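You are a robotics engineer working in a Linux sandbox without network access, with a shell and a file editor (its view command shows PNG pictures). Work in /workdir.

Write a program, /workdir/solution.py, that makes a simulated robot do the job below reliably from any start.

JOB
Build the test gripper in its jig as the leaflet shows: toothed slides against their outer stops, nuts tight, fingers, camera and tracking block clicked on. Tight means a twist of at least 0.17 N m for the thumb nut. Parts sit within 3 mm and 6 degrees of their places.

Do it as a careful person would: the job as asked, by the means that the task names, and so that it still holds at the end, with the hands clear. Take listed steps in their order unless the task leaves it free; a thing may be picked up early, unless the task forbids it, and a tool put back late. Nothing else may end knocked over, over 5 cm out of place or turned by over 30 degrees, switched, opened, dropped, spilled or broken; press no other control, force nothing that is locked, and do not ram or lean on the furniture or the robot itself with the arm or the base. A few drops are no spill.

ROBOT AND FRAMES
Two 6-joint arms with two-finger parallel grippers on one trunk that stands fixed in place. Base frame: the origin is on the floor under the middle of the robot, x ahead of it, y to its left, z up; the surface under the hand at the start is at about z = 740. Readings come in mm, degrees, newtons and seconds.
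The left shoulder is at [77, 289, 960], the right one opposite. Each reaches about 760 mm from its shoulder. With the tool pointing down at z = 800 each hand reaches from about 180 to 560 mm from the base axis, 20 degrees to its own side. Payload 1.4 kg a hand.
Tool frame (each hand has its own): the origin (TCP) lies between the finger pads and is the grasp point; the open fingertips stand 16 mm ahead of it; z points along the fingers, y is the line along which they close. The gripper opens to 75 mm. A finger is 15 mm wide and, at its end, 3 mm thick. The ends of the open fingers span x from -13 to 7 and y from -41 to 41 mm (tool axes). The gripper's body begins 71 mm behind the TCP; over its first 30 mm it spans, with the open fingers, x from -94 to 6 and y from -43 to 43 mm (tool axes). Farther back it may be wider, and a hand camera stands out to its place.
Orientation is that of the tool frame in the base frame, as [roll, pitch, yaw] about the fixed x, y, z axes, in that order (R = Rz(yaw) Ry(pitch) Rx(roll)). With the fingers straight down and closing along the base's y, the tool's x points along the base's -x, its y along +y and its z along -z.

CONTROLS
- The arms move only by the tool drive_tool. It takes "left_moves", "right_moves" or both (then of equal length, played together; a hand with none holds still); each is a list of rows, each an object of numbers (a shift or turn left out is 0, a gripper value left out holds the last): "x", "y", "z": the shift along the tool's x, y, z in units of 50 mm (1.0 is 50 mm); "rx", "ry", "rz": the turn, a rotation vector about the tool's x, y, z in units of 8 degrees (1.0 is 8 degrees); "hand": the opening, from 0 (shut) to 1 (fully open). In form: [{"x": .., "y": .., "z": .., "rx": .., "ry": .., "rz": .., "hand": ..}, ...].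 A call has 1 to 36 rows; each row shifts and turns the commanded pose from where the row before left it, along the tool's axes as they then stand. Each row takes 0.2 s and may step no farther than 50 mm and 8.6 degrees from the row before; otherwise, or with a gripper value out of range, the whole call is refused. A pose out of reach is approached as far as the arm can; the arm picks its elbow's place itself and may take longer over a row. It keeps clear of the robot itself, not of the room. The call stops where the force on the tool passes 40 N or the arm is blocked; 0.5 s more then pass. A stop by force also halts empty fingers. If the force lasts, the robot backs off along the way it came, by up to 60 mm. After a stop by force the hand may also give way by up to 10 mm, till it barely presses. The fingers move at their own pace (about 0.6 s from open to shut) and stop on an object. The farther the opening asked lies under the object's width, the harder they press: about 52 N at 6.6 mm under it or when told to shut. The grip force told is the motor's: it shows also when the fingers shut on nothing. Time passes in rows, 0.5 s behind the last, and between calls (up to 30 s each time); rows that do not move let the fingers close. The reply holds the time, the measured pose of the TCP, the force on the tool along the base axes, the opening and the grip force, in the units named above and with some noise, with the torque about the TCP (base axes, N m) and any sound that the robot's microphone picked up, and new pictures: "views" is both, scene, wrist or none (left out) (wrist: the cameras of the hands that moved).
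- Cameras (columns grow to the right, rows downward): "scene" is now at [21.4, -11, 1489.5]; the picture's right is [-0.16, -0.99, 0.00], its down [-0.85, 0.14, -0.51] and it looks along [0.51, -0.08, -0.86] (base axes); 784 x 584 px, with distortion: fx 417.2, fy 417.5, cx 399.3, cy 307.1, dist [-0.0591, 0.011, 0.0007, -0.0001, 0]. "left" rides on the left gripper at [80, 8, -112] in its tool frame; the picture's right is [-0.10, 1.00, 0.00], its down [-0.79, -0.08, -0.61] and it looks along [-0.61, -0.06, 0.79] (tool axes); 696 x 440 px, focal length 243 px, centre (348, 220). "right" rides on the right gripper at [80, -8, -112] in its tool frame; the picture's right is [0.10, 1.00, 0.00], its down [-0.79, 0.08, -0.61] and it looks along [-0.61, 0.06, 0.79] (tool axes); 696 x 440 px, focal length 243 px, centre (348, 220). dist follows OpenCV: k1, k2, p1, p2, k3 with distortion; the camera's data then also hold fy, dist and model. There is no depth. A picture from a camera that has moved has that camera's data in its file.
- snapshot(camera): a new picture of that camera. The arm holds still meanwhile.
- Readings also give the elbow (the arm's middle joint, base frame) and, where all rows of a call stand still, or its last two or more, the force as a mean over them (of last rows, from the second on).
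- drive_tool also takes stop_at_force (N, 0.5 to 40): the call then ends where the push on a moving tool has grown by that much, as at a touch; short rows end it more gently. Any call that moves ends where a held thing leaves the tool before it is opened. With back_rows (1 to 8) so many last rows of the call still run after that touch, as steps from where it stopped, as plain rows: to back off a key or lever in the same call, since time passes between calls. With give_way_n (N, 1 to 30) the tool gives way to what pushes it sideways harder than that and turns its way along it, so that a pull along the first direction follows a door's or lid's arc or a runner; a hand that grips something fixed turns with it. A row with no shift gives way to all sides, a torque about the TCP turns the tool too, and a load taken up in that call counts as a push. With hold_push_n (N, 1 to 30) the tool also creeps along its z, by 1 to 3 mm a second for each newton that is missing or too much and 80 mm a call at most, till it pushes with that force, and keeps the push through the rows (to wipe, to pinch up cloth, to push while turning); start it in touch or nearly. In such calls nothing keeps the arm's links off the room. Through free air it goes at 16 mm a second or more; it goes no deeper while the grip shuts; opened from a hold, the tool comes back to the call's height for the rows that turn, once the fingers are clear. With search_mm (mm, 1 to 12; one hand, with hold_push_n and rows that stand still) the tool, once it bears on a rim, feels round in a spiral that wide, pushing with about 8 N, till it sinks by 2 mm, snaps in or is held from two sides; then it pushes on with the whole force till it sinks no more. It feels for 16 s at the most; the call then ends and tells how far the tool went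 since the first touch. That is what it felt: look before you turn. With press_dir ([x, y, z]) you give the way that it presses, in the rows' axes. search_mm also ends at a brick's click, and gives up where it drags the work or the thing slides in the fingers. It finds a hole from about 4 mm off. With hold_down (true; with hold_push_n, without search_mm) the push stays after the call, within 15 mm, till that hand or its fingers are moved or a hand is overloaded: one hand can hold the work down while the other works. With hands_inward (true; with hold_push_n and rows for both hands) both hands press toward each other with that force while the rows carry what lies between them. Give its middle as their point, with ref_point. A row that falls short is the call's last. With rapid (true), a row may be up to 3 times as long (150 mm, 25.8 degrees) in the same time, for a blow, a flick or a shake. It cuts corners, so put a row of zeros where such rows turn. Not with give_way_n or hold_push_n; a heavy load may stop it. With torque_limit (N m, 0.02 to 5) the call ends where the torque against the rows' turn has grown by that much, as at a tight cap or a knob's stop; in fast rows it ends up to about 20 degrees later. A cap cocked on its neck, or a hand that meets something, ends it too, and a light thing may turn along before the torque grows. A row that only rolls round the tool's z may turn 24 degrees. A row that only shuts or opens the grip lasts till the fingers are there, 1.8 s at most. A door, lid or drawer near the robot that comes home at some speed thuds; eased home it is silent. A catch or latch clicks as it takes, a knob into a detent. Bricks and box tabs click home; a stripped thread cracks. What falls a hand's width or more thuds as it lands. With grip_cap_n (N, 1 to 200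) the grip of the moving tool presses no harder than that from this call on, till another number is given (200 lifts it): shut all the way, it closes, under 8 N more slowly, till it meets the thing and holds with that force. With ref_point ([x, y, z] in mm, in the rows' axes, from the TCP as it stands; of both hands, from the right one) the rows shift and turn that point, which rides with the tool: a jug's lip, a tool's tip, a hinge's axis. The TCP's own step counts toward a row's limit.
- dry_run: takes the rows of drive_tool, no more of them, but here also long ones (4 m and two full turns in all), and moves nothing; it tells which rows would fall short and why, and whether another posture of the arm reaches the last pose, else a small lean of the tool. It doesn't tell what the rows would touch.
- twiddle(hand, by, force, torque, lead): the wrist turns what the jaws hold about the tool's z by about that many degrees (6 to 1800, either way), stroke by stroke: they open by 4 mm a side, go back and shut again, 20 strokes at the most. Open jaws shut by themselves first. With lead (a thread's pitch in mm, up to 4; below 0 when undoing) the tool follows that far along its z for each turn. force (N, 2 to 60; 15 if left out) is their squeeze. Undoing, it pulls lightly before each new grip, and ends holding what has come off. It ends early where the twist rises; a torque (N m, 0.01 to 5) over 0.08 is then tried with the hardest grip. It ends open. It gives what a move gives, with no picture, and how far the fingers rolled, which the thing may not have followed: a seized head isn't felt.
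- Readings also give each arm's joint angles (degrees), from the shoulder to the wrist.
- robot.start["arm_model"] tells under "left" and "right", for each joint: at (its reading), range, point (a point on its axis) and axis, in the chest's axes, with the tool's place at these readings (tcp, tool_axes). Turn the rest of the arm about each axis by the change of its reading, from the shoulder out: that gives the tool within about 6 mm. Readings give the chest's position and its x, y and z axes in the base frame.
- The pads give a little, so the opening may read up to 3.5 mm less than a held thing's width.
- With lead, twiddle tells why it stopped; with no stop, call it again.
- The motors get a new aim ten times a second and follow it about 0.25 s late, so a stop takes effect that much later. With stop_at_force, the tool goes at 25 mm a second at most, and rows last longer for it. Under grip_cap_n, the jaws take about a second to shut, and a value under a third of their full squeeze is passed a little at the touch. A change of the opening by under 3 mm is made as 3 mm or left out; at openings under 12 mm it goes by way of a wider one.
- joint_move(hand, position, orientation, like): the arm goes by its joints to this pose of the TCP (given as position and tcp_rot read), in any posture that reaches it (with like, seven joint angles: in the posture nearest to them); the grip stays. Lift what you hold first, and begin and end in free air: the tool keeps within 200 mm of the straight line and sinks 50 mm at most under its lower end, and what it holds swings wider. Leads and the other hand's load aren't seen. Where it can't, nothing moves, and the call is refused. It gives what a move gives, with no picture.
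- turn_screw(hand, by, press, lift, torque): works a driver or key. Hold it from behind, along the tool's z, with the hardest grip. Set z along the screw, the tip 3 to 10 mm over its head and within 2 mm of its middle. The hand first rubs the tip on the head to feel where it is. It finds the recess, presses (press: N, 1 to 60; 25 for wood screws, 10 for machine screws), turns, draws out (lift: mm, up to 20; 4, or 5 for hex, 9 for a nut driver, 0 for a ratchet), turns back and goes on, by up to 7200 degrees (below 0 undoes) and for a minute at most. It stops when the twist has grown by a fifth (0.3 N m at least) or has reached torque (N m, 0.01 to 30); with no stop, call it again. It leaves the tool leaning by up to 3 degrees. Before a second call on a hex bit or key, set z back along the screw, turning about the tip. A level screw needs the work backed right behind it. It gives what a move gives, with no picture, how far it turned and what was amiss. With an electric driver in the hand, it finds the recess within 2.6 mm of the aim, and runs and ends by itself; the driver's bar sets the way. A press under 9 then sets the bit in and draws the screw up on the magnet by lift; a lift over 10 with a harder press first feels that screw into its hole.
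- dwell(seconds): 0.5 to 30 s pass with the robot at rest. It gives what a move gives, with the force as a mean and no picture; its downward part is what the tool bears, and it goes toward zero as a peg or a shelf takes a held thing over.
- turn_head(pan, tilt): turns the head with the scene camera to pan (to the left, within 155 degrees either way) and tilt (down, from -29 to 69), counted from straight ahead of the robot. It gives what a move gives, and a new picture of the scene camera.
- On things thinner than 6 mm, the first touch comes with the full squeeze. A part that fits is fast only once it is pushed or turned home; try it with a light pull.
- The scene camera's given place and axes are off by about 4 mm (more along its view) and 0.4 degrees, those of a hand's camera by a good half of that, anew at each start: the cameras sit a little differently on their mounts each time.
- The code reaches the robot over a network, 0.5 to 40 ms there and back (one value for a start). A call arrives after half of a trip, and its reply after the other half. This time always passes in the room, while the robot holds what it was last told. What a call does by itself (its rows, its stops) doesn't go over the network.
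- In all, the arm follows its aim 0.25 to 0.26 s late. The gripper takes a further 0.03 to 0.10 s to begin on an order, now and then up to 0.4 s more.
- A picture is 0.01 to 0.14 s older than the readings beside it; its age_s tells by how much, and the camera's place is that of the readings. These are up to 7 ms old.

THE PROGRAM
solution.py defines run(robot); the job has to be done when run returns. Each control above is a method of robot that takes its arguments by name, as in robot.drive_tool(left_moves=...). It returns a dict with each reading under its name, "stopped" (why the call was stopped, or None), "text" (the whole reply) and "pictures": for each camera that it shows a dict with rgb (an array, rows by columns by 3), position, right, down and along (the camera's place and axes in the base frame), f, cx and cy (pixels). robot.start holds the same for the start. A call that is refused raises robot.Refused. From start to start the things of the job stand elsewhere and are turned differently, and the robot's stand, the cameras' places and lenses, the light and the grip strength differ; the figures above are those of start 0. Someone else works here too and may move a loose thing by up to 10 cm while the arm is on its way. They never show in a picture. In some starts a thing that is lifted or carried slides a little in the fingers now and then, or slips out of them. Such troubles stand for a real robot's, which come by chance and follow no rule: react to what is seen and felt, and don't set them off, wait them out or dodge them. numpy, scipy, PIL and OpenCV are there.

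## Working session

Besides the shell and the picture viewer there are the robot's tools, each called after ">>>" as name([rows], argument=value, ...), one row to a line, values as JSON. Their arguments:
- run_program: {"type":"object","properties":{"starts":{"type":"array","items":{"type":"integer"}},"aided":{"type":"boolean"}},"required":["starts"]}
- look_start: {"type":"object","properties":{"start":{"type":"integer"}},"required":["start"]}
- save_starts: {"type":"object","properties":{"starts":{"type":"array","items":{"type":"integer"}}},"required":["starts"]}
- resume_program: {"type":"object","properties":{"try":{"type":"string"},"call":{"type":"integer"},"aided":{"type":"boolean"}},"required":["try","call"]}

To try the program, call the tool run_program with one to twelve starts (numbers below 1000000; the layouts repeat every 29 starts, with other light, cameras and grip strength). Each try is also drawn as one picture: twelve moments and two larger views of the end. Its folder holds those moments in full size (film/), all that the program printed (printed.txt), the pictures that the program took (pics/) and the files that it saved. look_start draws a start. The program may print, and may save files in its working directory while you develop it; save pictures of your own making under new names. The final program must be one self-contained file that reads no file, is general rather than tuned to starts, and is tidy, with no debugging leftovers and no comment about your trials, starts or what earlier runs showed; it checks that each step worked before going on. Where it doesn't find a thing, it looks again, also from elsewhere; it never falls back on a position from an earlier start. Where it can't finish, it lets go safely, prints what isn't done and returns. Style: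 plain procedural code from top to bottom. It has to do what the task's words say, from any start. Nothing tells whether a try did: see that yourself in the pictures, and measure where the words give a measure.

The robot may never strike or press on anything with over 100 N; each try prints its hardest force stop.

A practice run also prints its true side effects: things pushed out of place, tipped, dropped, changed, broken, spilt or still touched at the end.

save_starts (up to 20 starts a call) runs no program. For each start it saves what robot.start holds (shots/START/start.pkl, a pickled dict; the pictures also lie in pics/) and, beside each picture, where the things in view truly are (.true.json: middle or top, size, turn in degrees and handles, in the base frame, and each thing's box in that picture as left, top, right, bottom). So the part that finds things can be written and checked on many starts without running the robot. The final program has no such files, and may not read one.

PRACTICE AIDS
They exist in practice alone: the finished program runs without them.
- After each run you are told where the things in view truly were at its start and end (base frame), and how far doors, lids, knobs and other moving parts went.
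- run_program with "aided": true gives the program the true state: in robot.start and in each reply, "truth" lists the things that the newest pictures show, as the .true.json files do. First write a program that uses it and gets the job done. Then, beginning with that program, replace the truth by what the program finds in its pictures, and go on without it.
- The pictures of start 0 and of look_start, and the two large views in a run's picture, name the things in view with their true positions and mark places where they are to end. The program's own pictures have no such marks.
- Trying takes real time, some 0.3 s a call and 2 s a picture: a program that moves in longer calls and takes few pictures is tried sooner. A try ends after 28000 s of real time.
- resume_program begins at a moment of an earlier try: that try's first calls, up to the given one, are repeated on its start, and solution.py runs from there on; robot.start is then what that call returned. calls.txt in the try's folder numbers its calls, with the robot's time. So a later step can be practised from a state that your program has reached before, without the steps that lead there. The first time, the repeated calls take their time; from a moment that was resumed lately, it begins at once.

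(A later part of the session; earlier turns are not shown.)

View /workdir/w/a.png

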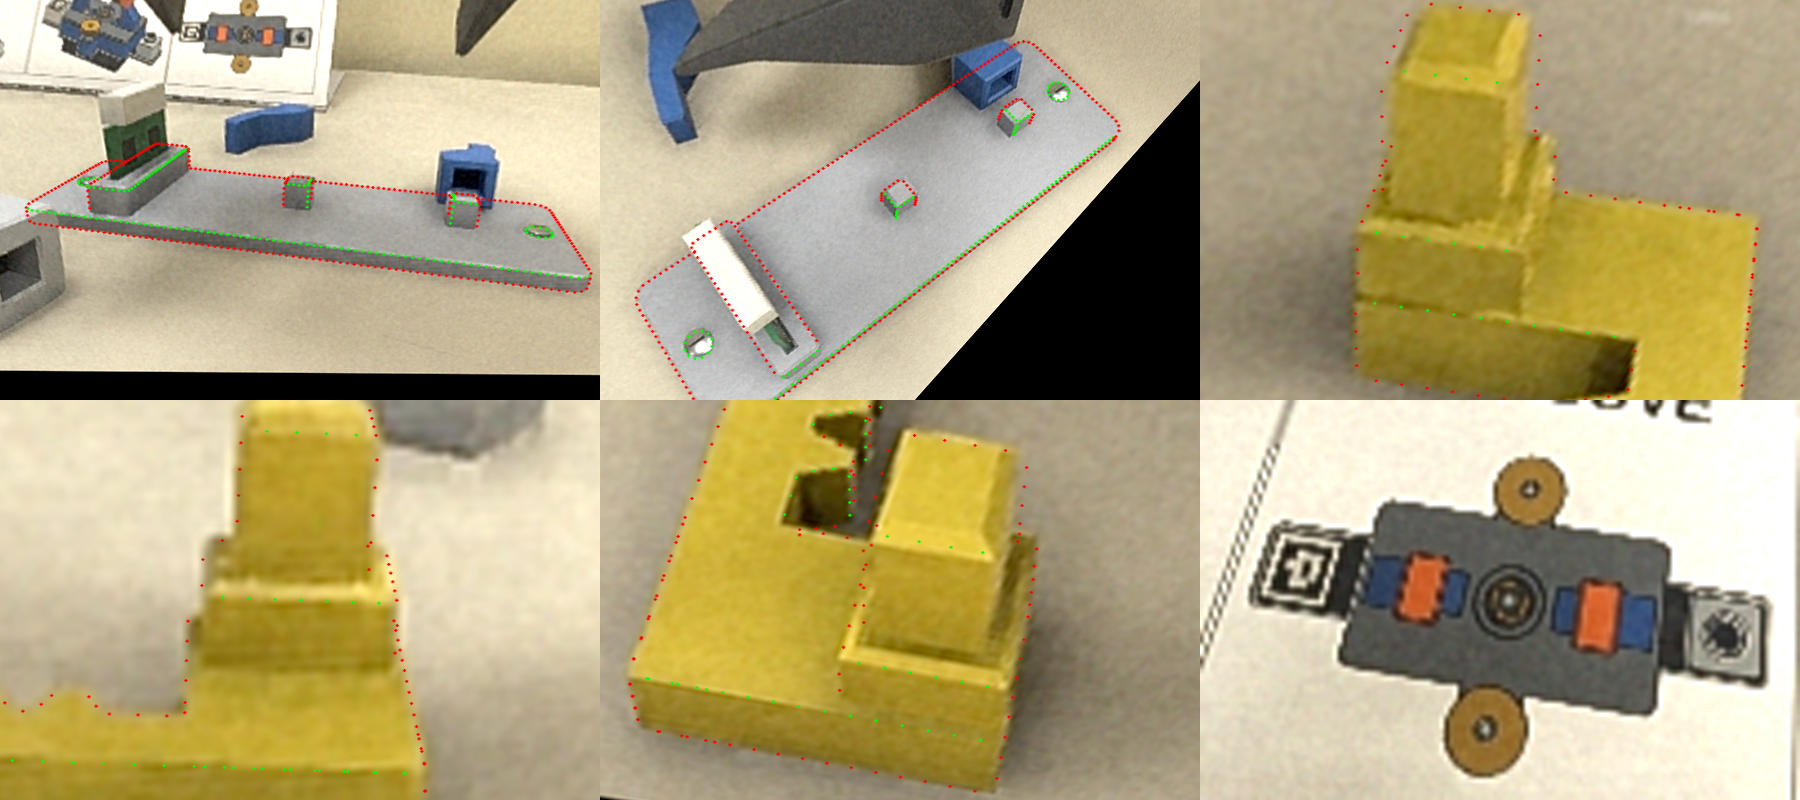

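```bash
cd /workdir
cat > src/a_geom.py <<'E'
"""Builds the test gripper in its jig with two arms, following the leaflet.

The parts are known by their dimensions. They are found by colour in the head camera's picture and measured by
fitting their edges to the hand cameras' pictures. One Kalman filter keeps their places and the arms' reading errors.
Each part is picked, regrasped on the table where need be, lined up over its seat by sight and pushed home by feel.
"""

import itertools

import cv2
import numpy as np
from scipy.spatial import ConvexHull
from scipy.spatial.transform import Rotation

# ---------------------------------------------------------------------------
# Poses: 4 x 4 matrices, millimetres and degrees
# ---------------------------------------------------------------------------

UP = np.array([0.0, 0.0, 1.0])


def pose(R=None, p=(0, 0, 0)):
    T = np.eye(4)
    if R is not None:
        T[:3, :3] = R
    T[:3, 3] = p
    return T


def shift(x=0.0, y=0.0, z=0.0):
    return pose(None, (x, y, z))


def axis_turn(i, j, degrees):
    a = np.radians(degrees)
    T = np.zeros(np.shape(a) + (4, 4)) + np.eye(4)
    T[..., i, i] = T[..., j, j] = np.cos(a)
    T[..., j, i] = np.sin(a)
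    T[..., i, j] = -T[..., j, i]
    return T


def rx(degrees):
    return axis_turn(1, 2, degrees)


def ry(degrees):
    return axis_turn(2, 0, degrees)


def rz(degrees):
    return axis_turn(0, 1, degrees)


def inverse(T):
    result = np.array(T)
    result[..., :3, :3] = np.swapaxes(T[..., :3, :3], -1, -2)
    result[..., :3, 3:] = -result[..., :3, :3] @ T[..., :3, 3:]
    return result


def apply(T, points):
    if T.ndim == 2:
        return np.asarray(points) @ T[:3, :3].T + T[:3, 3]
    return np.asarray(points) @ np.swapaxes(T[..., :3, :3], -1, -2) + T[..., None, :3, 3]


def about(point, T):
    """The motion T made about a point instead of the origin."""
    return pose(None, point) @ T @ pose(None, -np.asarray(point, float))


def from_twist(v):
    """Pose from a shift (first three values) and a rotation vector (last three)."""
    return pose(cv2.Rodrigues(np.radians(np.array(v[3:], float)))[0], v[:3])


def to_twist(T):
    R = T[:3, :3]
    w = np.array([R[2, 1] - R[1, 2], R[0, 2] - R[2, 0], R[1, 0] - R[0, 1]]) / 2
    s, c = length(w), (np.trace(R) - 1) / 2
    if c < -0.9:
        return np.r_[T[:3, 3], Rotation.from_matrix(R).as_rotvec(degrees=True)]
    return np.r_[T[:3, 3], np.degrees(w * (np.arctan2(s, c) / s if s > 1e-9 else 1))]


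def adjoint(T):
    """Carries a small twist from the frame T into the frame in which T is given."""
    A = np.zeros((6, 6))
    A[:3, :3] = A[3:, 3:] = T[:3, :3]
    x, y, z = np.radians(T[:3, 3])
    A[:3, 3:] = np.array([[0, -z, y], [z, 0, -x], [-y, x, 0]]) @ T[:3, :3]
    return A


def turn_onto(a, b):
    """The shortest turn that takes the direction a to b."""
    return pose(Rotation.align_vectors([b], [a])[0].as_matrix())


def between(A, B, fraction):
    return A @ from_twist(fraction * to_twist(inverse(A) @ B))


def length(v):
    return float(np.sqrt(np.dot(v, v)))


def dot(a, b):
    return np.einsum("...i,...i->...", a, b)


def unit(v):
    v = np.asarray(v, float)
    return v / np.maximum(np.sqrt(dot(v, v)), 1e-9)[..., None]


def cross(a, b):
    return a[..., [1, 2, 0]] * b[..., [2, 0, 1]] - a[..., [2, 0, 1]] * b[..., [1, 2, 0]]


def angle_between(a, b):
    return np.degrees(np.arccos(np.clip(dot(unit(a), unit(b)), -1, 1)))


def gap(A, B):
    """Distance and angle between two poses."""
    v = to_twist(inverse(A) @ B)
    return length(v[:3]), length(v[3:])


def heading(v):
    return np.degrees(np.arctan2(v[..., 1], v[..., 0]))


def wrap(degrees, period=360.0):
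    return (degrees + period / 2) % period - period / 2


def thinned(count, most):
    """At most so many evenly spread indices."""
    return np.linspace(0, count - 1, min(most, count)).astype(int)


E
cat > src/b_shapes.py <<'E'
# ---------------------------------------------------------------------------
# Shapes: convex solids (they hide and collide) with sampled edges (they are seen)
# An edge sample is a row: axis point, tangent, two face normals, radius, kind.
# ---------------------------------------------------------------------------

CREASE, SMOOTH, MARK = 0, 1, 2
EDGE_STEP = 2.0


def edge_rows(points, tangent, first, second, radius, kind):
    rows = np.zeros((len(points), 14))
    rows[:, 0:3], rows[:, 3:6], rows[:, 6:9], rows[:, 9:12] = points, tangent, first, second
    rows[:, 12], rows[:, 13] = radius, kind
    return rows


def spread(a, b, keep_off=0.5):
    """Evenly spaced points between a and b."""
    a, b = np.asarray(a, float), np.asarray(b, float)
    span = length(b - a)
    count = int(max(0.0, span - 2 * keep_off) / EDGE_STEP + 0.613)
    keep = min(0.5, keep_off / max(span, 1e-6))
    return a + np.outer(keep + (1 - 2 * keep) * (np.arange(count) + 0.5) / max(count, 1), b - a)


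def contour(corners, radius):
    """Samples and outward normals of a counter-clockwise polygon with rounded corners, and the corners' arcs."""
    corners = np.array(corners, float)
    along = unit(np.roll(corners, -1, 0) - corners)
    out = np.c_[along[:, 1], -along[:, 0]]
    before = np.roll(out, 1, 0)
    centres = corners - radius * (out + before) / (1 + dot(out, before))[:, None]
    points, normals = [], []
    for i, centre in enumerate(centres):
        side = spread(centre, centres[(i + 1) % len(centres)], 0.0 if radius > 1.5 else 0.5)
        start = heading(before[i])
        sweep = wrap(heading(out[i]) - start)
        count = int(np.radians(sweep) * radius / EDGE_STEP + 0.613) if radius > 1.5 else 0
        angles = np.radians(start + sweep * (np.arange(count) + 0.5) / max(count, 1))
        arc = np.c_[np.cos(angles), np.sin(angles)]
        points += [centre + radius * arc, side + radius * out[i]]
        normals += [arc, np.tile(out[i], (len(side), 1))]
    return np.vstack(points), lifted(np.vstack(normals), 0), list(zip(centres, before, out))


def lifted(points, z):
    return np.c_[points, np.full(len(points), float(z))]


def prism(corners, z0, z1, radius=0.0, bevel=0.0):
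    """A convex polygon drawn up from z0 to z1, with rounded corners and bevelled rims."""
    points, normals, arcs = contour(corners, radius)
    ease = 1.7 * bevel
    rows = [edge_rows(lifted(points, z) - ease * (normals + way * UP), cross(UP, normals), way * UP, normals, ease,
                      CREASE) for z, way in ((z0, -1), (z1, 1))]
    planes, rim = [[0, 0, 1, z1], [0, 0, -1, -z0]], []
    for centre, before, after in arcs:
        line = spread([*centre, z0], [*centre, z1], 0.4 + bevel)
        rows.append(edge_rows(line, UP, [*before, 0], [*after, 0], radius, SMOOTH if radius > 1.5 else CREASE))
        for n in [after] + [unit(a * before + (3 - a) * after) for a in (1, 2) if radius > 1.5]:
            planes.append([*n, 0, n @ centre + radius])
            rim.append(centre + radius * n)
        rim += [centre + radius * before] * (radius > 0)
    return [dict(edges=np.vstack(rows), planes=np.array(planes, float),
                 hull=np.vstack([lifted(rim, z0), lifted(rim, z1)]))]


def rectangle(x0, x1, y0, y1):
    return [(x0, y0), (x1, y0), (x1, y1), (x0, y1)]


def box(x0, x1, y0, y1, z0, z1, radius=0.0, bevel=0.0):
    return prism(rectangle(x0, x1, y0, y1), z0, z1, radius, bevel)


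def square(x, y, side, z0, z1, radius=0.0, bevel=0.0):
    return box(x - side / 2, x + side / 2, y - side / 2, y + side / 2, z0, z1, radius, bevel)


def rod(x, y, diameter, z0, z1, bevel=0.0):
    return square(x, y, diameter, z0, z1, diameter / 2 - 1e-3, bevel)


def convex(points):
    """The convex solid round some points."""
    hull = ConvexHull(np.array(points, float))
    normals, rows = hull.equations[:, :3], []
    for i, j in ((i, j) for i, others in enumerate(hull.neighbors) for j in others if i < j):
        bend = angle_between(normals[i], normals[j])
        if bend > 0.5:
            a, b = hull.points[np.intersect1d(hull.simplices[i], hull.simplices[j])]
            rows.append(edge_rows(spread(a, b), unit(b - a), normals[i], normals[j], 0, CREASE if bend > 25 else SMOOTH))
    planes = np.unique((hull.equations * [1, 1, 1, -1]).round(4), axis=0)
    return [dict(edges=np.vstack(rows), planes=planes, hull=hull.points[hull.vertices])]


def post(x, y, side, z0, z1, chamfer):
    """A square post with a chamfered end."""
    rings = [(side / 2, z0), (side / 2, z1 - chamfer), (side / 2 - chamfer, z1)]
    return convex([(x + a * half, y + b * half, z) for half, z in rings for a in (-1, 1) for b in (-1, 1)])


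def mark(corners, z, radius=0.0):
    """The outline of a hole or of a print on a face that looks up."""
    points, normals, _ = contour(corners, radius)
    return [dict(edges=edge_rows(lifted(points, z), cross(UP, normals), UP, UP, 0, MARK))]


def square_mark(x, y, side, z, radius=0.0):
    return mark(rectangle(x - side / 2, x + side / 2, y - side / 2, y + side / 2), z, radius)


def round_mark(x, y, diameter, z):
    return square_mark(x, y, diameter, z, diameter / 2 - 1e-3)


def band(corners, z, radius):
    """A level line round an upright wall."""
    points, normals, _ = contour(corners, radius)
    return [dict(edges=edge_rows(lifted(points, z), cross(UP, normals), normals, normals, 0, MARK))]


def moved(T, pieces):
    result = []
    for piece in pieces:
        edges = piece["edges"].copy()
        edges[:, :3] = apply(T, edges[:, :3])
        for i in (3, 6, 9):
            edges[:, i:i + 3] = edges[:, i:i + 3] @ T[:3, :3].T
        result.append(dict(edges=edges))
        if "planes" in piece:
            normals = piece["planes"][:, :3] @ T[:3, :3].T
            result[-1].update(planes=np.c_[normals, piece["planes"][:, 3] + normals @ T[:3, 3]],
                              hull=apply(T, piece["hull"]))
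    return result


def twice(pieces):
    """The pieces and their copy half a turn round."""
    return pieces + moved(rz(180), pieces)


def shape(pieces, filling=None):
    """Joins pieces, less the edges at which a face runs on into another piece. A hollow thing names its filling."""
    solids = [p for p in pieces if "planes" in p]
    kept = []
    for piece in pieces:
        e = piece["edges"]
        keep = np.ones(len(e), bool)
        for other in solids:
            if other is not piece and "planes" in piece:
                for a, b in ((e[:, 6:9], e[:, 9:12]), (e[:, 9:12], e[:, 6:9])):
                    probe = e[:, :3] + (e[:, 12:13] + 0.3) * a + np.where(e[:, 13:] == SMOOTH, 0, e[:, 12:13] - 0.1) * b
                    keep &= (probe @ other["planes"][:, :3].T - other["planes"][:, 3]).max(1) > 0
        kept.append(e[keep])
    solids = filling or solids
    most = max(len(s["planes"]) for s in solids)
    hull = np.vstack([s["hull"] for s in solids])
    centre = (hull.min(0) + hull.max(0)) / 2
    reach = np.linalg.norm(hull - centre, axis=1).max()
    rims = np.vstack([s["edges"] for s in solids])
    probes = np.vstack([hull, rims[:, :3] + rims[:, 12:13] * unit(rims[:, 6:9] + rims[:, 9:12])])
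    cells = np.floor(probes / np.clip(reach / 10, 3.0, 20.0))
    return dict(edges=np.vstack(kept), hulls=[s["hull"] for s in solids], centre=centre, reach=reach,
                planes=np.array([np.resize(s["planes"], (most, 4)) for s in solids]),
                hull=hull[ConvexHull(hull).vertices], probes=probes[np.unique(cells, axis=0, return_index=True)[1]])


def distance_to(body, points):
    """How far at least points lie outside a shape, in its frame; negative inside."""
    planes = body["planes"]
    heights = planes[..., :3].reshape(-1, 3) @ points.T - planes[..., 3].reshape(-1, 1)
    return heights.reshape(len(planes), -1, len(points)).max(1).min(0)


def clearance(first, second, enough):
    """The least distance between two lists of (shape, pose), up to a distance that is enough."""
    least = enough
    centres = np.array([apply(T, body["centre"]) for body, T in second]).reshape(-1, 3)
    reaches = np.array([body["reach"] for body, _ in second])
    for body, T in first:
        apart = np.linalg.norm(centres - apply(T, body["centre"]), axis=1) - reaches - body["reach"]
        for other, U in (second[i] for i in np.flatnonzero(apart < least)):
            relative = inverse(U) @ T
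            for a, b, into in ((body, other, relative), (other, body, inverse(relative))):
                points = apply(into, a["probes"])
                points = points[np.linalg.norm(points - b["centre"], axis=1) < b["reach"] + max(least, 0)]
                if len(points):
                    least = min(least, distance_to(b, points).min())
    return least


E
cat > src/c_kit.py <<'E'
# ---------------------------------------------------------------------------
# The kit: each part in its own frame (z up from its foot), its colours, grips and seats
# The housing's frame has x along it to the right and y away from the robot, at the table's level.
# ---------------------------------------------------------------------------

TABLE = 740.0
PLAIN, GREY, BLUE, YELLOW, ORANGE, GREEN = range(6)
X_AXIS, Y_AXIS, Z_AXIS = np.eye(3)
UNDERSIDE = rx(180)
MARKER = np.array([[0, 0, 0, 0, 0, 0], [0, 0, 1, 1, 1, 0], [0, 1, 1, 0, 1, 0],
                   [0, 0, 1, 0, 1, 0], [0, 0, 1, 1, 0, 0], [0, 0, 0, 0, 0, 0]])


def jig_shape():
    screws = round_mark(79.3, 33.9, 8, 6.5) + round_mark(79.3, -33.9, 8, 6.5)
    return shape(box(-90.6, 90.6, -45.1, 45.1, 0, 6, 6.5, 0.5) + box(-50, 50, -28.5, 28.5, 6, 17, 3, 0.5)
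                 + twice(screws + box(62.8, 78.3, -8, 8, 6, 28.3)))


def cross_plate(z0, z1, bevel):
    """The outline that housing, deck and cover share."""
    return box(-50, 50, -27, 27, z0, z1, 4.5, bevel) + box(-10, 10, -48, 48, z0, z1, 6.4, bevel)


def housing_shape():
    return shape(cross_plate(28.3, 34, 0.5) + box(-84, 84, -14, 14, 28.3, 34, 4.4, 0.5)
                 + box(-45, 45, -23.6, 23.6, 6, 28.3) + twice(rod(0, 38, 5.9, 34, 72, 0.8))
                 + rod(-70, 0, 7.8, 34, 44, 0.6) + square(70, 0, 10, 34, 44, 0, 0.6)
                 + mark(rectangle(-10.3, 30.3, -11.3, 11.3), 33.6) + mark(rectangle(-29, -27, -20.5, 20.5), 33.7))


def rack_shape():
    return shape(box(-85, 85, -26.6, 26.6, 0, 5, 5.4, 0.5) + box(-62.3, -48.2, -25, 25, 5, 14.2, 2, 0.5)
                 + square(-1, 0, 8, 5, 14.1, 0, 0.5) + square(52.5, 0, 8, 5, 14.1, 0, 0.5)
                 + twice(round_mark(76, 0, 8, 5.5)))


def leaflet_shape():
    sheet = moved(rx(69), box(-210, 210, 0, 297, -3, 0))
    return shape(sheet, sheet + convex([(x, y, z) for x in (-210, 210) for y, z in ((4, 0), (190, 0), (108, 272))]))


def servo_shape():
    outline = rectangle(-10, 30, -11, 11)
    return shape(prism(outline, 0, 34, 2.2) + rod(0, 0, 8, 34, 39) + post(0, 0, 6, 39, 52, 1.2)
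                 + band(outline, 7.7, 2.2) + band(outline, 26, 2.2))


def card_shape():
    return shape(box(-0.75, 0.75, -20, 20, 0, 28) + box(-4, 4, -15, 15, 26.5, 35))


def deck_shape():
    rib = rectangle(16.8, 46.4, 8, 9.8)
    marks = mark(rectangle(-46.4, 46.4, -22.3, 22.3), 23.6) + round_mark(0, 0, 9, 16)
    walls = box(46.4, 50, -24, 24, 16, 24) + box(-47, 47, 22.3, 27, 16, 24) + prism(rib, 16, 23.8)
    return shape(cross_plate(0, 23.9, 0.35) + marks + twice(round_mark(0, 38, 6.5, 23.6) + mark(rib, 23.7)),
                 box(-50, 50, -27, 27, 0, 16, 4.5) + twice(walls + box(-10, 10, 22.3, 48, 0, 24, 6.4)))


def pinion_shape():
    tooth = prism([(9.2, -1.45), (12, -1.4), (14, -0.6), (14, 0.6), (12, 1.4), (9.2, 1.45)], 0, 7.2)
    teeth = [piece for k in range(12) for piece in moved(rz(30 * k), tooth)]
    return shape(rod(0, 0, 19.4, 0, 7.2) + rod(0, 0, 14, 7.2, 19.1, 0.85) + teeth + square_mark(0, 0, 7.6, 18.7)
                 + moved(UNDERSIDE, square_mark(0, 0, 7.6, -0.3)))


def slide_shape():
    tooth = prism([(-2.36, -14.3), (2.36, -14.3), (0.8, -10.35), (-0.8, -10.35)], 0, 7.6)
    teeth = [piece for k in range(6) for piece in moved(shift(-16.1 - 2 * np.pi * k), tooth)]
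    return shape(box(-8.1, 7.9, -22, 6, 0, 7.6) + box(-50.1, -8.1, -22, -14.3, 0, 7.6) + teeth
                 + box(-7.1, 7, -6, 6, 7.6, 13.4, 0, 0.3) + post(0, 0, 9.9, 13.4, 25.6, 1.2))


def cover_shape():
    holes = twice(mark(rectangle(13, 45.9, -6.5, 6.5), 0) + round_mark(0, 38, 6.6, 0))
    return shape(cross_plate(0, 4.1, 0.35) + rod(0, 0, 22.7, 4.1, 15, 0.35) + round_mark(0, 0, 14.9, 14.8)
                 + moved(shift(z=3.9), holes) + moved(UNDERSIDE, holes))


def nut_shape():
    return shape(rod(0, 0, 14.3, 0, 6.3, 0.4) + rod(0, 0, 25, 6.3, 16, 0.5) + round_mark(0, 0, 6.3, 15.7)
                 + moved(UNDERSIDE, round_mark(0, 0, 6.3, -0.3)))


def block_shape():
    return shape(square(0, 0, 24, 0, 23.6, 1.6, 0.6) + square_mark(0, 0, 16.8, 23.6))


def camera_shape():
    return shape(square(0, 0, 24, 0, 23, 2.7, 0.8) + rod(0, 0, 14.9, 23, 29.6, 0.2)
                 + moved(UNDERSIDE, square_mark(0, 0, 12.2, -0.4)))


def finger_shape():
    profiles = [rectangle(-9.1, 9.1, 0, 15.7), [(-9.1, 15.7), (9.1, 15.7), (-5, 34.2), (-13.1, 34.2)],
                [(-13.1, 34.2), (-5, 34.2), (-5, 53.2), (-5.8, 54), (-12.3, 54), (-13.1, 53.2)]]
    return shape([piece for profile in profiles for piece in moved(rx(90), prism(profile, -8, 8))]
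                 + moved(UNDERSIDE, square_mark(0, 0, 11.4, -0.3)))


def tip_shape():
    return shape(box(-7, 7, -11, 11, 0, 18, 2.4, 0.4) + moved(UNDERSIDE, mark(rectangle(-4.5, 4.5, -8.5, 8.5), -0.2)))


def spots(tone, points, normal=UP):
    """Places on a part that look dark (tone 0) or light (tone 1): rows of point, normal and tone."""
    return np.array([[*point, *normal, tone] for point in points], float)


def ring(radius, z, count=8):
    return rz(np.arange(count) * 360 / count)[:, :3, 0] * radius + [0, 0, z]


def cube_faces(z):
    return np.vstack([spots(1, [12 * n + [0, 0, z + dz] for dz in (-5, 0, 5)], n) for n in ring(1, 0, 4)])


def hole_tones(z, inside, outside, normal):
    return np.vstack([spots(0, ring(inside, z), normal), spots(1, ring(outside, z), normal)])


def marker_tones():
    cells = [spots(MARKER[i, j], [(2.8 * j - 7, 7 - 2.8 * i, 23.6)]) for i in range(6) for j in range(6)]
    return np.vstack(cells + [spots(1, ring(10.2, 23.6, 4)), cube_faces(12), hole_tones(0, 2, 9, -UP)])


def camera_tones():
    lens = [spots(0, [7.5 * n + [0, 0, 26.5]], n) for n in ring(1, 0)]
    return np.vstack(lens + [spots(0, ring(6, 29.6)), cube_faces(12), hole_tones(0, 3, 9, -UP)])


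def flat_grips(points, *widths):
    """Grips (point, closing axis, width) across x, y and z; a width of None leaves that axis out."""
    return [(np.array(p, float), axis, width) for p in points for axis, width in zip(np.eye(3), widths) if width]


def round_grips(z, diameter, count):
    return [(np.array([0, 0, z], float), axis, diameter) for axis in ring(1, 0, 2 * count)[:count]]


# A kind: its shape, colours, how many turns about z look alike, the spots that tell its faces apart, and its grips.
KINDS = {
    "jig": dict(shape=jig_shape(), colours=[GREY], turns=2),
    "housing": dict(shape=housing_shape(), colours=[GREY], turns=1),
    "rack": dict(shape=rack_shape(), colours=[GREY], turns=1),
    "leaflet": dict(shape=leaflet_shape(), colours=[GREY], turns=1),
    "servo": dict(shape=servo_shape(), colours=[GREY, ORANGE], turns=1,
                  grips=flat_grips([(10, 0, 30), (10, 0, 18)], 40, 22)),
    "card": dict(shape=card_shape(), colours=[GREEN, GREY], turns=2,
                 grips=flat_grips([(0, 0, 31)], 8, 30)),
    "deck": dict(shape=deck_shape(), colours=[BLUE], turns=2,
                 grips=flat_grips([(0, -38, 15), (0, 38, 15)], 20) + flat_grips([(-28, 0, 15), (28, 0, 15)], None, 54)),
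    "pinion": dict(shape=pinion_shape(), colours=[YELLOW], turns=4,
                   tones=np.vstack([hole_tones(19.1, 2, 6, UP), hole_tones(0, 2, 7, -UP)]),
                   grips=round_grips(14.5, 14, 12) + round_grips(3.6, 28, 6) + flat_grips([(0, 0, 9.5)], None, None, 19)),
    "slide": dict(shape=slide_shape(), colours=[YELLOW], turns=1,
                  grips=flat_grips([(0, 0, 20.5)], 9.9, 9.9) + flat_grips([(0, -14, 3.8)], 16, None, 7.6)
                  + flat_grips([(-25, -17, 3.8)], None, 11.6, 7.6)),
    "cover": dict(shape=cover_shape(), colours=[GREY], turns=2,
                  grips=round_grips(11, 22.7, 12) + flat_grips([(0, -38, 2), (0, 38, 2)], 20, None, 4.1)),
    "nut": dict(shape=nut_shape(), colours=[YELLOW], turns=24,
                tones=np.vstack([hole_tones(16, 1, 8, UP), hole_tones(0, 1, 5.5, -UP)]),
                grips=round_grips(11.5, 25, 12) + flat_grips([(0, 0, 8)], None, None, 16)),
    "block": dict(shape=block_shape(), colours=[GREY], turns=1, tones=marker_tones(),
                  grips=flat_grips([(0, 0, 13)], 24, 24, 23.6)),
    "camera": dict(shape=camera_shape(), colours=[GREY], turns=4, tones=camera_tones(),
                   grips=flat_grips([(0, 0, 12.5)], 24, 24)),
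    "finger": dict(shape=finger_shape(), colours=[BLUE], turns=1,
                   grips=flat_grips([(-9, 0, 44)], 8.1, 16) + flat_grips([(0, 0, 8.5)], 18.2, 16)),
    "tip": dict(shape=tip_shape(), colours=[ORANGE], turns=2, tones=hole_tones(0, 1.5, 6, -UP),
                grips=flat_grips([(0, 0, 10)], 14, 22, 18)),
}

# The leaflet's steps: the part, its seat on the housing, how far above it the part first meets the work, the push.
STEPS = [
    dict(label="servo", kind="servo", seat=shift(0, 0, 11), entry=23, push=8),
    dict(label="driver card", kind="card", seat=shift(-28, 0, 12), entry=22, push=8),
    dict(label="guide deck", kind="deck", seat=shift(0, 0, 34), entry=38, push=8),
    dict(label="pinion", kind="pinion", seat=shift(0, 0, 50), entry=13, push=8),
    dict(label="left slide", kind="slide", seat=rz(180) @ shift(38.2, 0, 50), entry=8, push=6),
    dict(label="right slide", kind="slide", seat=shift(38.2, 0, 50), entry=8, push=6),
    dict(label="cover", kind="cover", seat=shift(0, 0, 58), entry=18, push=8),
    dict(label="far thumb nut", kind="nut", seat=shift(0, 38, 62), entry=10, push=4),
    dict(label="near thumb nut", kind="nut", seat=shift(0, -38, 62), entry=10, push=4),
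    dict(label="tracking block", kind="block", seat=shift(-70, 0, 34), entry=10, push=25),
    dict(label="wrist camera", kind="camera", seat=shift(70, 0, 34), entry=10, push=25),
    dict(label="left finger", kind="finger", seat=rz(180) @ shift(38.2, 0, 63.4), entry=12, push=25),
    dict(label="right finger", kind="finger", seat=shift(38.2, 0, 63.4), entry=12, push=25),
    dict(label="left fingertip", kind="tip", seat=shift(-29.2, 0, 102), entry=16, push=25),
    dict(label="right fingertip", kind="tip", seat=shift(29.2, 0, 102), entry=16, push=25),
]


def alike(kind):
    """The turns about its z after which a part looks and fits the same."""
    return rz(np.arange(KINDS[kind]["turns"]) * 360 / KINDS[kind]["turns"])


def resting_poses(kind):
    """The ways in which a part can lie on a level top, upright first, with its middle over the origin."""
    if "rests" not in KINDS[kind]:
        body = KINDS[kind]["shape"]
        solids = [ConvexHull(points) for points in body["hulls"]]
        weight_point = np.average([s.points.mean(0) for s in solids], 0, [s.volume for s in solids])
        faces = ConvexHull(body["hull"]).equations
        ups = [UP]
        for face in faces[np.argsort(-faces[:, :3] @ weight_point - faces[:, 3])] if "grips" in KINDS[kind] else []:
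            foot = weight_point - (face[:3] @ weight_point + face[3]) * face[:3]
            stable = (faces[:, :3] @ foot + faces[:, 3]).max() < 1e-3
            if stable and min(angle_between(alike(kind)[:, :3, :3] @ -face[:3], up).min() for up in ups) > 16:
                ups.append(-face[:3])
        turns = [turn_onto(up, UP) for up in ups]
        KINDS[kind]["rests"] = [shift(*-apply(T, body["centre"])[:2], -apply(T, body["hull"])[:, 2].min()) @ T
                                for T in turns]
    return KINDS[kind]["rests"]


E
cat > w/load.py <<'E'
import sys,pickle,time,glob
for _f in sorted(glob.glob('/workdir/src/[a-z]_*.py')): exec(compile(open(_f).read(),_f,'exec'),globals())
np.set_printoptions(suppress=True,precision=2,linewidth=170)
E
cd w && time python -c "
from load import *
for k,v in KINDS.items():
    b=v['shape']; print(k,len(b['edges']),b['planes'].shape,len(b['probes']),[T[2,:3].round(2).tolist() for T in resting_poses(k)])
"
```

```text
jig 910 (4, 14, 4) 132 [[0.0, 0.0, 1.0]]
housing 1044 (8, 14, 4) 200 [[0.0, 0.0, 1.0]]
rack 612 (4, 14, 4) 90 [[0.0, 0.0, 1.0]]
leaflet 1436 (2, 6, 4) 170 [[0.0, 0.0, 1.0]]
servo 376 (3, 14, 4) 148 [[0.0, 0.0, 1.0], [0.0, 1.0, 0.0], [0.0, -1.0, 0.0], [1.0, 0.0, 0.0], [-1.0, 0.0, 0.0], [-0.54, 0.0, -0.84]]
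card 196 (2, 6, 4) 148 [[0.0, 0.0, 1.0], [-0.99, 0.0, 0.12], [0.0, 0.0, -1.0], [0.0, 0.81, -0.58], [0.0, 1.0, 0.0]]
deck 704 (9, 14, 4) 324 [[0.0, 0.0, 1.0], [0.0, 0.0, -1.0], [-0.45, -0.89, -0.0], [-0.45, 0.89, -0.0], [0.0, 1.0, 0.0], [1.0, 0.0, 0.0]]
pinion 340 (14, 14, 4) 200 [[0.0, 0.0, 1.0], [0.61, 0.61, -0.51], [-0.84, 0.22, -0.5], [-0.22, 0.84, -0.5], [0.0, 0.0, -1.0], [-0.97, 0.26, 0.0], [0.71, -0.71, 0.0], [-0.26, 0.97, -0.0]]
slide 342 (10, 10, 4) 212 [[0.0, 0.0, 1.0], [0.0, 0.7, -0.71], [0.0, 1.0, 0.0], [0.38, -0.93, 0.0], [-0.99, 0.0, -0.15]]
cover 692 (3, 14, 4) 124 [[0.0, 0.0, 1.0], [0.0, 0.0, -1.0], [0.45, 0.89, -0.0], [0.45, -0.89, -0.0], [0.0, 1.0, 0.0], [1.0, 0.0, 0.0]]
nut 152 (2, 14, 4) 120 [[0.0, 0.0, 1.0], [0.0, 0.0, -1.0], [-0.55, 0.55, 0.63], [0.71, -0.71, 0.0]]
block 172 (1, 14, 4) 88 [[0.0, 0.0, 1.0], [0.0, 0.0, -1.0], [-1.0, 0.0, 0.0], [0.0, 1.0, 0.0], [0.0, -1.0, 0.0], [1.0, 0.0, 0.0], [-0.71, -0.71, 0.0], [0.71, 0.71, 0.0], [-0.71, 0.71, 0.0], [0.71, -0.71, 0.0]]
camera 188 (2, 14, 4) 132 [[0.0, 0.0, 1.0], [0.0, 1.0, 0.0], [0.71, -0.71, 0.0], [0.0, 0.0, -1.0], [-0.43, 0.43, -0.79]]
finger 204 (3, 8, 4) 142 [[0.0, 0.0, 1.0], [-0.0, 1.0, -0.0], [0.0, -1.0, 0.0], [0.99, 0.0, 0.12], [-0.94, 0.0, -0.35]]
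tip 128 (1, 14, 4) 76 [[0.0, 0.0, 1.0], [1.0, 0.0, 0.0], [0.0, 0.0, -1.0], [0.0, -1.0, 0.0]]
real	0m0.745s
user	0m0.668s
sys	0m0.101s
```

```bash
cd /workdir && ls && wc -l src/*.py w/*.py
```

```text
pics
runs
shots
solution.py
src
start0
w
  144 src/a_geom.py
  192 src/b_shapes.py
  218 src/c_kit.py
  153 src/d_edges.py
   15 src/e1.py
   28 src/e2.py
   25 src/e3.py
   35 src/e4.py
    5 src/e5.py
   39 src/kin0.py
   49 src/x0.py
   61 src/x1.py
    6 w/g1.py
    4 w/g2.py
   16 w/g3.py
   21 w/g4.py
   25 w/h1.py
   19 w/h2.py
   26 w/h3.py
   41 w/k1.py
   17 w/k2.py
   16 w/k3.py
   18 w/k4.py
   16 w/k5.py
    6 w/l1.py
    6 w/l2.py
    3 w/load.py
   66 w/mfit.py
   28 w/p1.py
   63 w/p2.py
   31 w/p3.py
   19 w/p4.py
   29 w/p5.py
    3 w/s1.py
   42 w/tools.py
 1485 total
```

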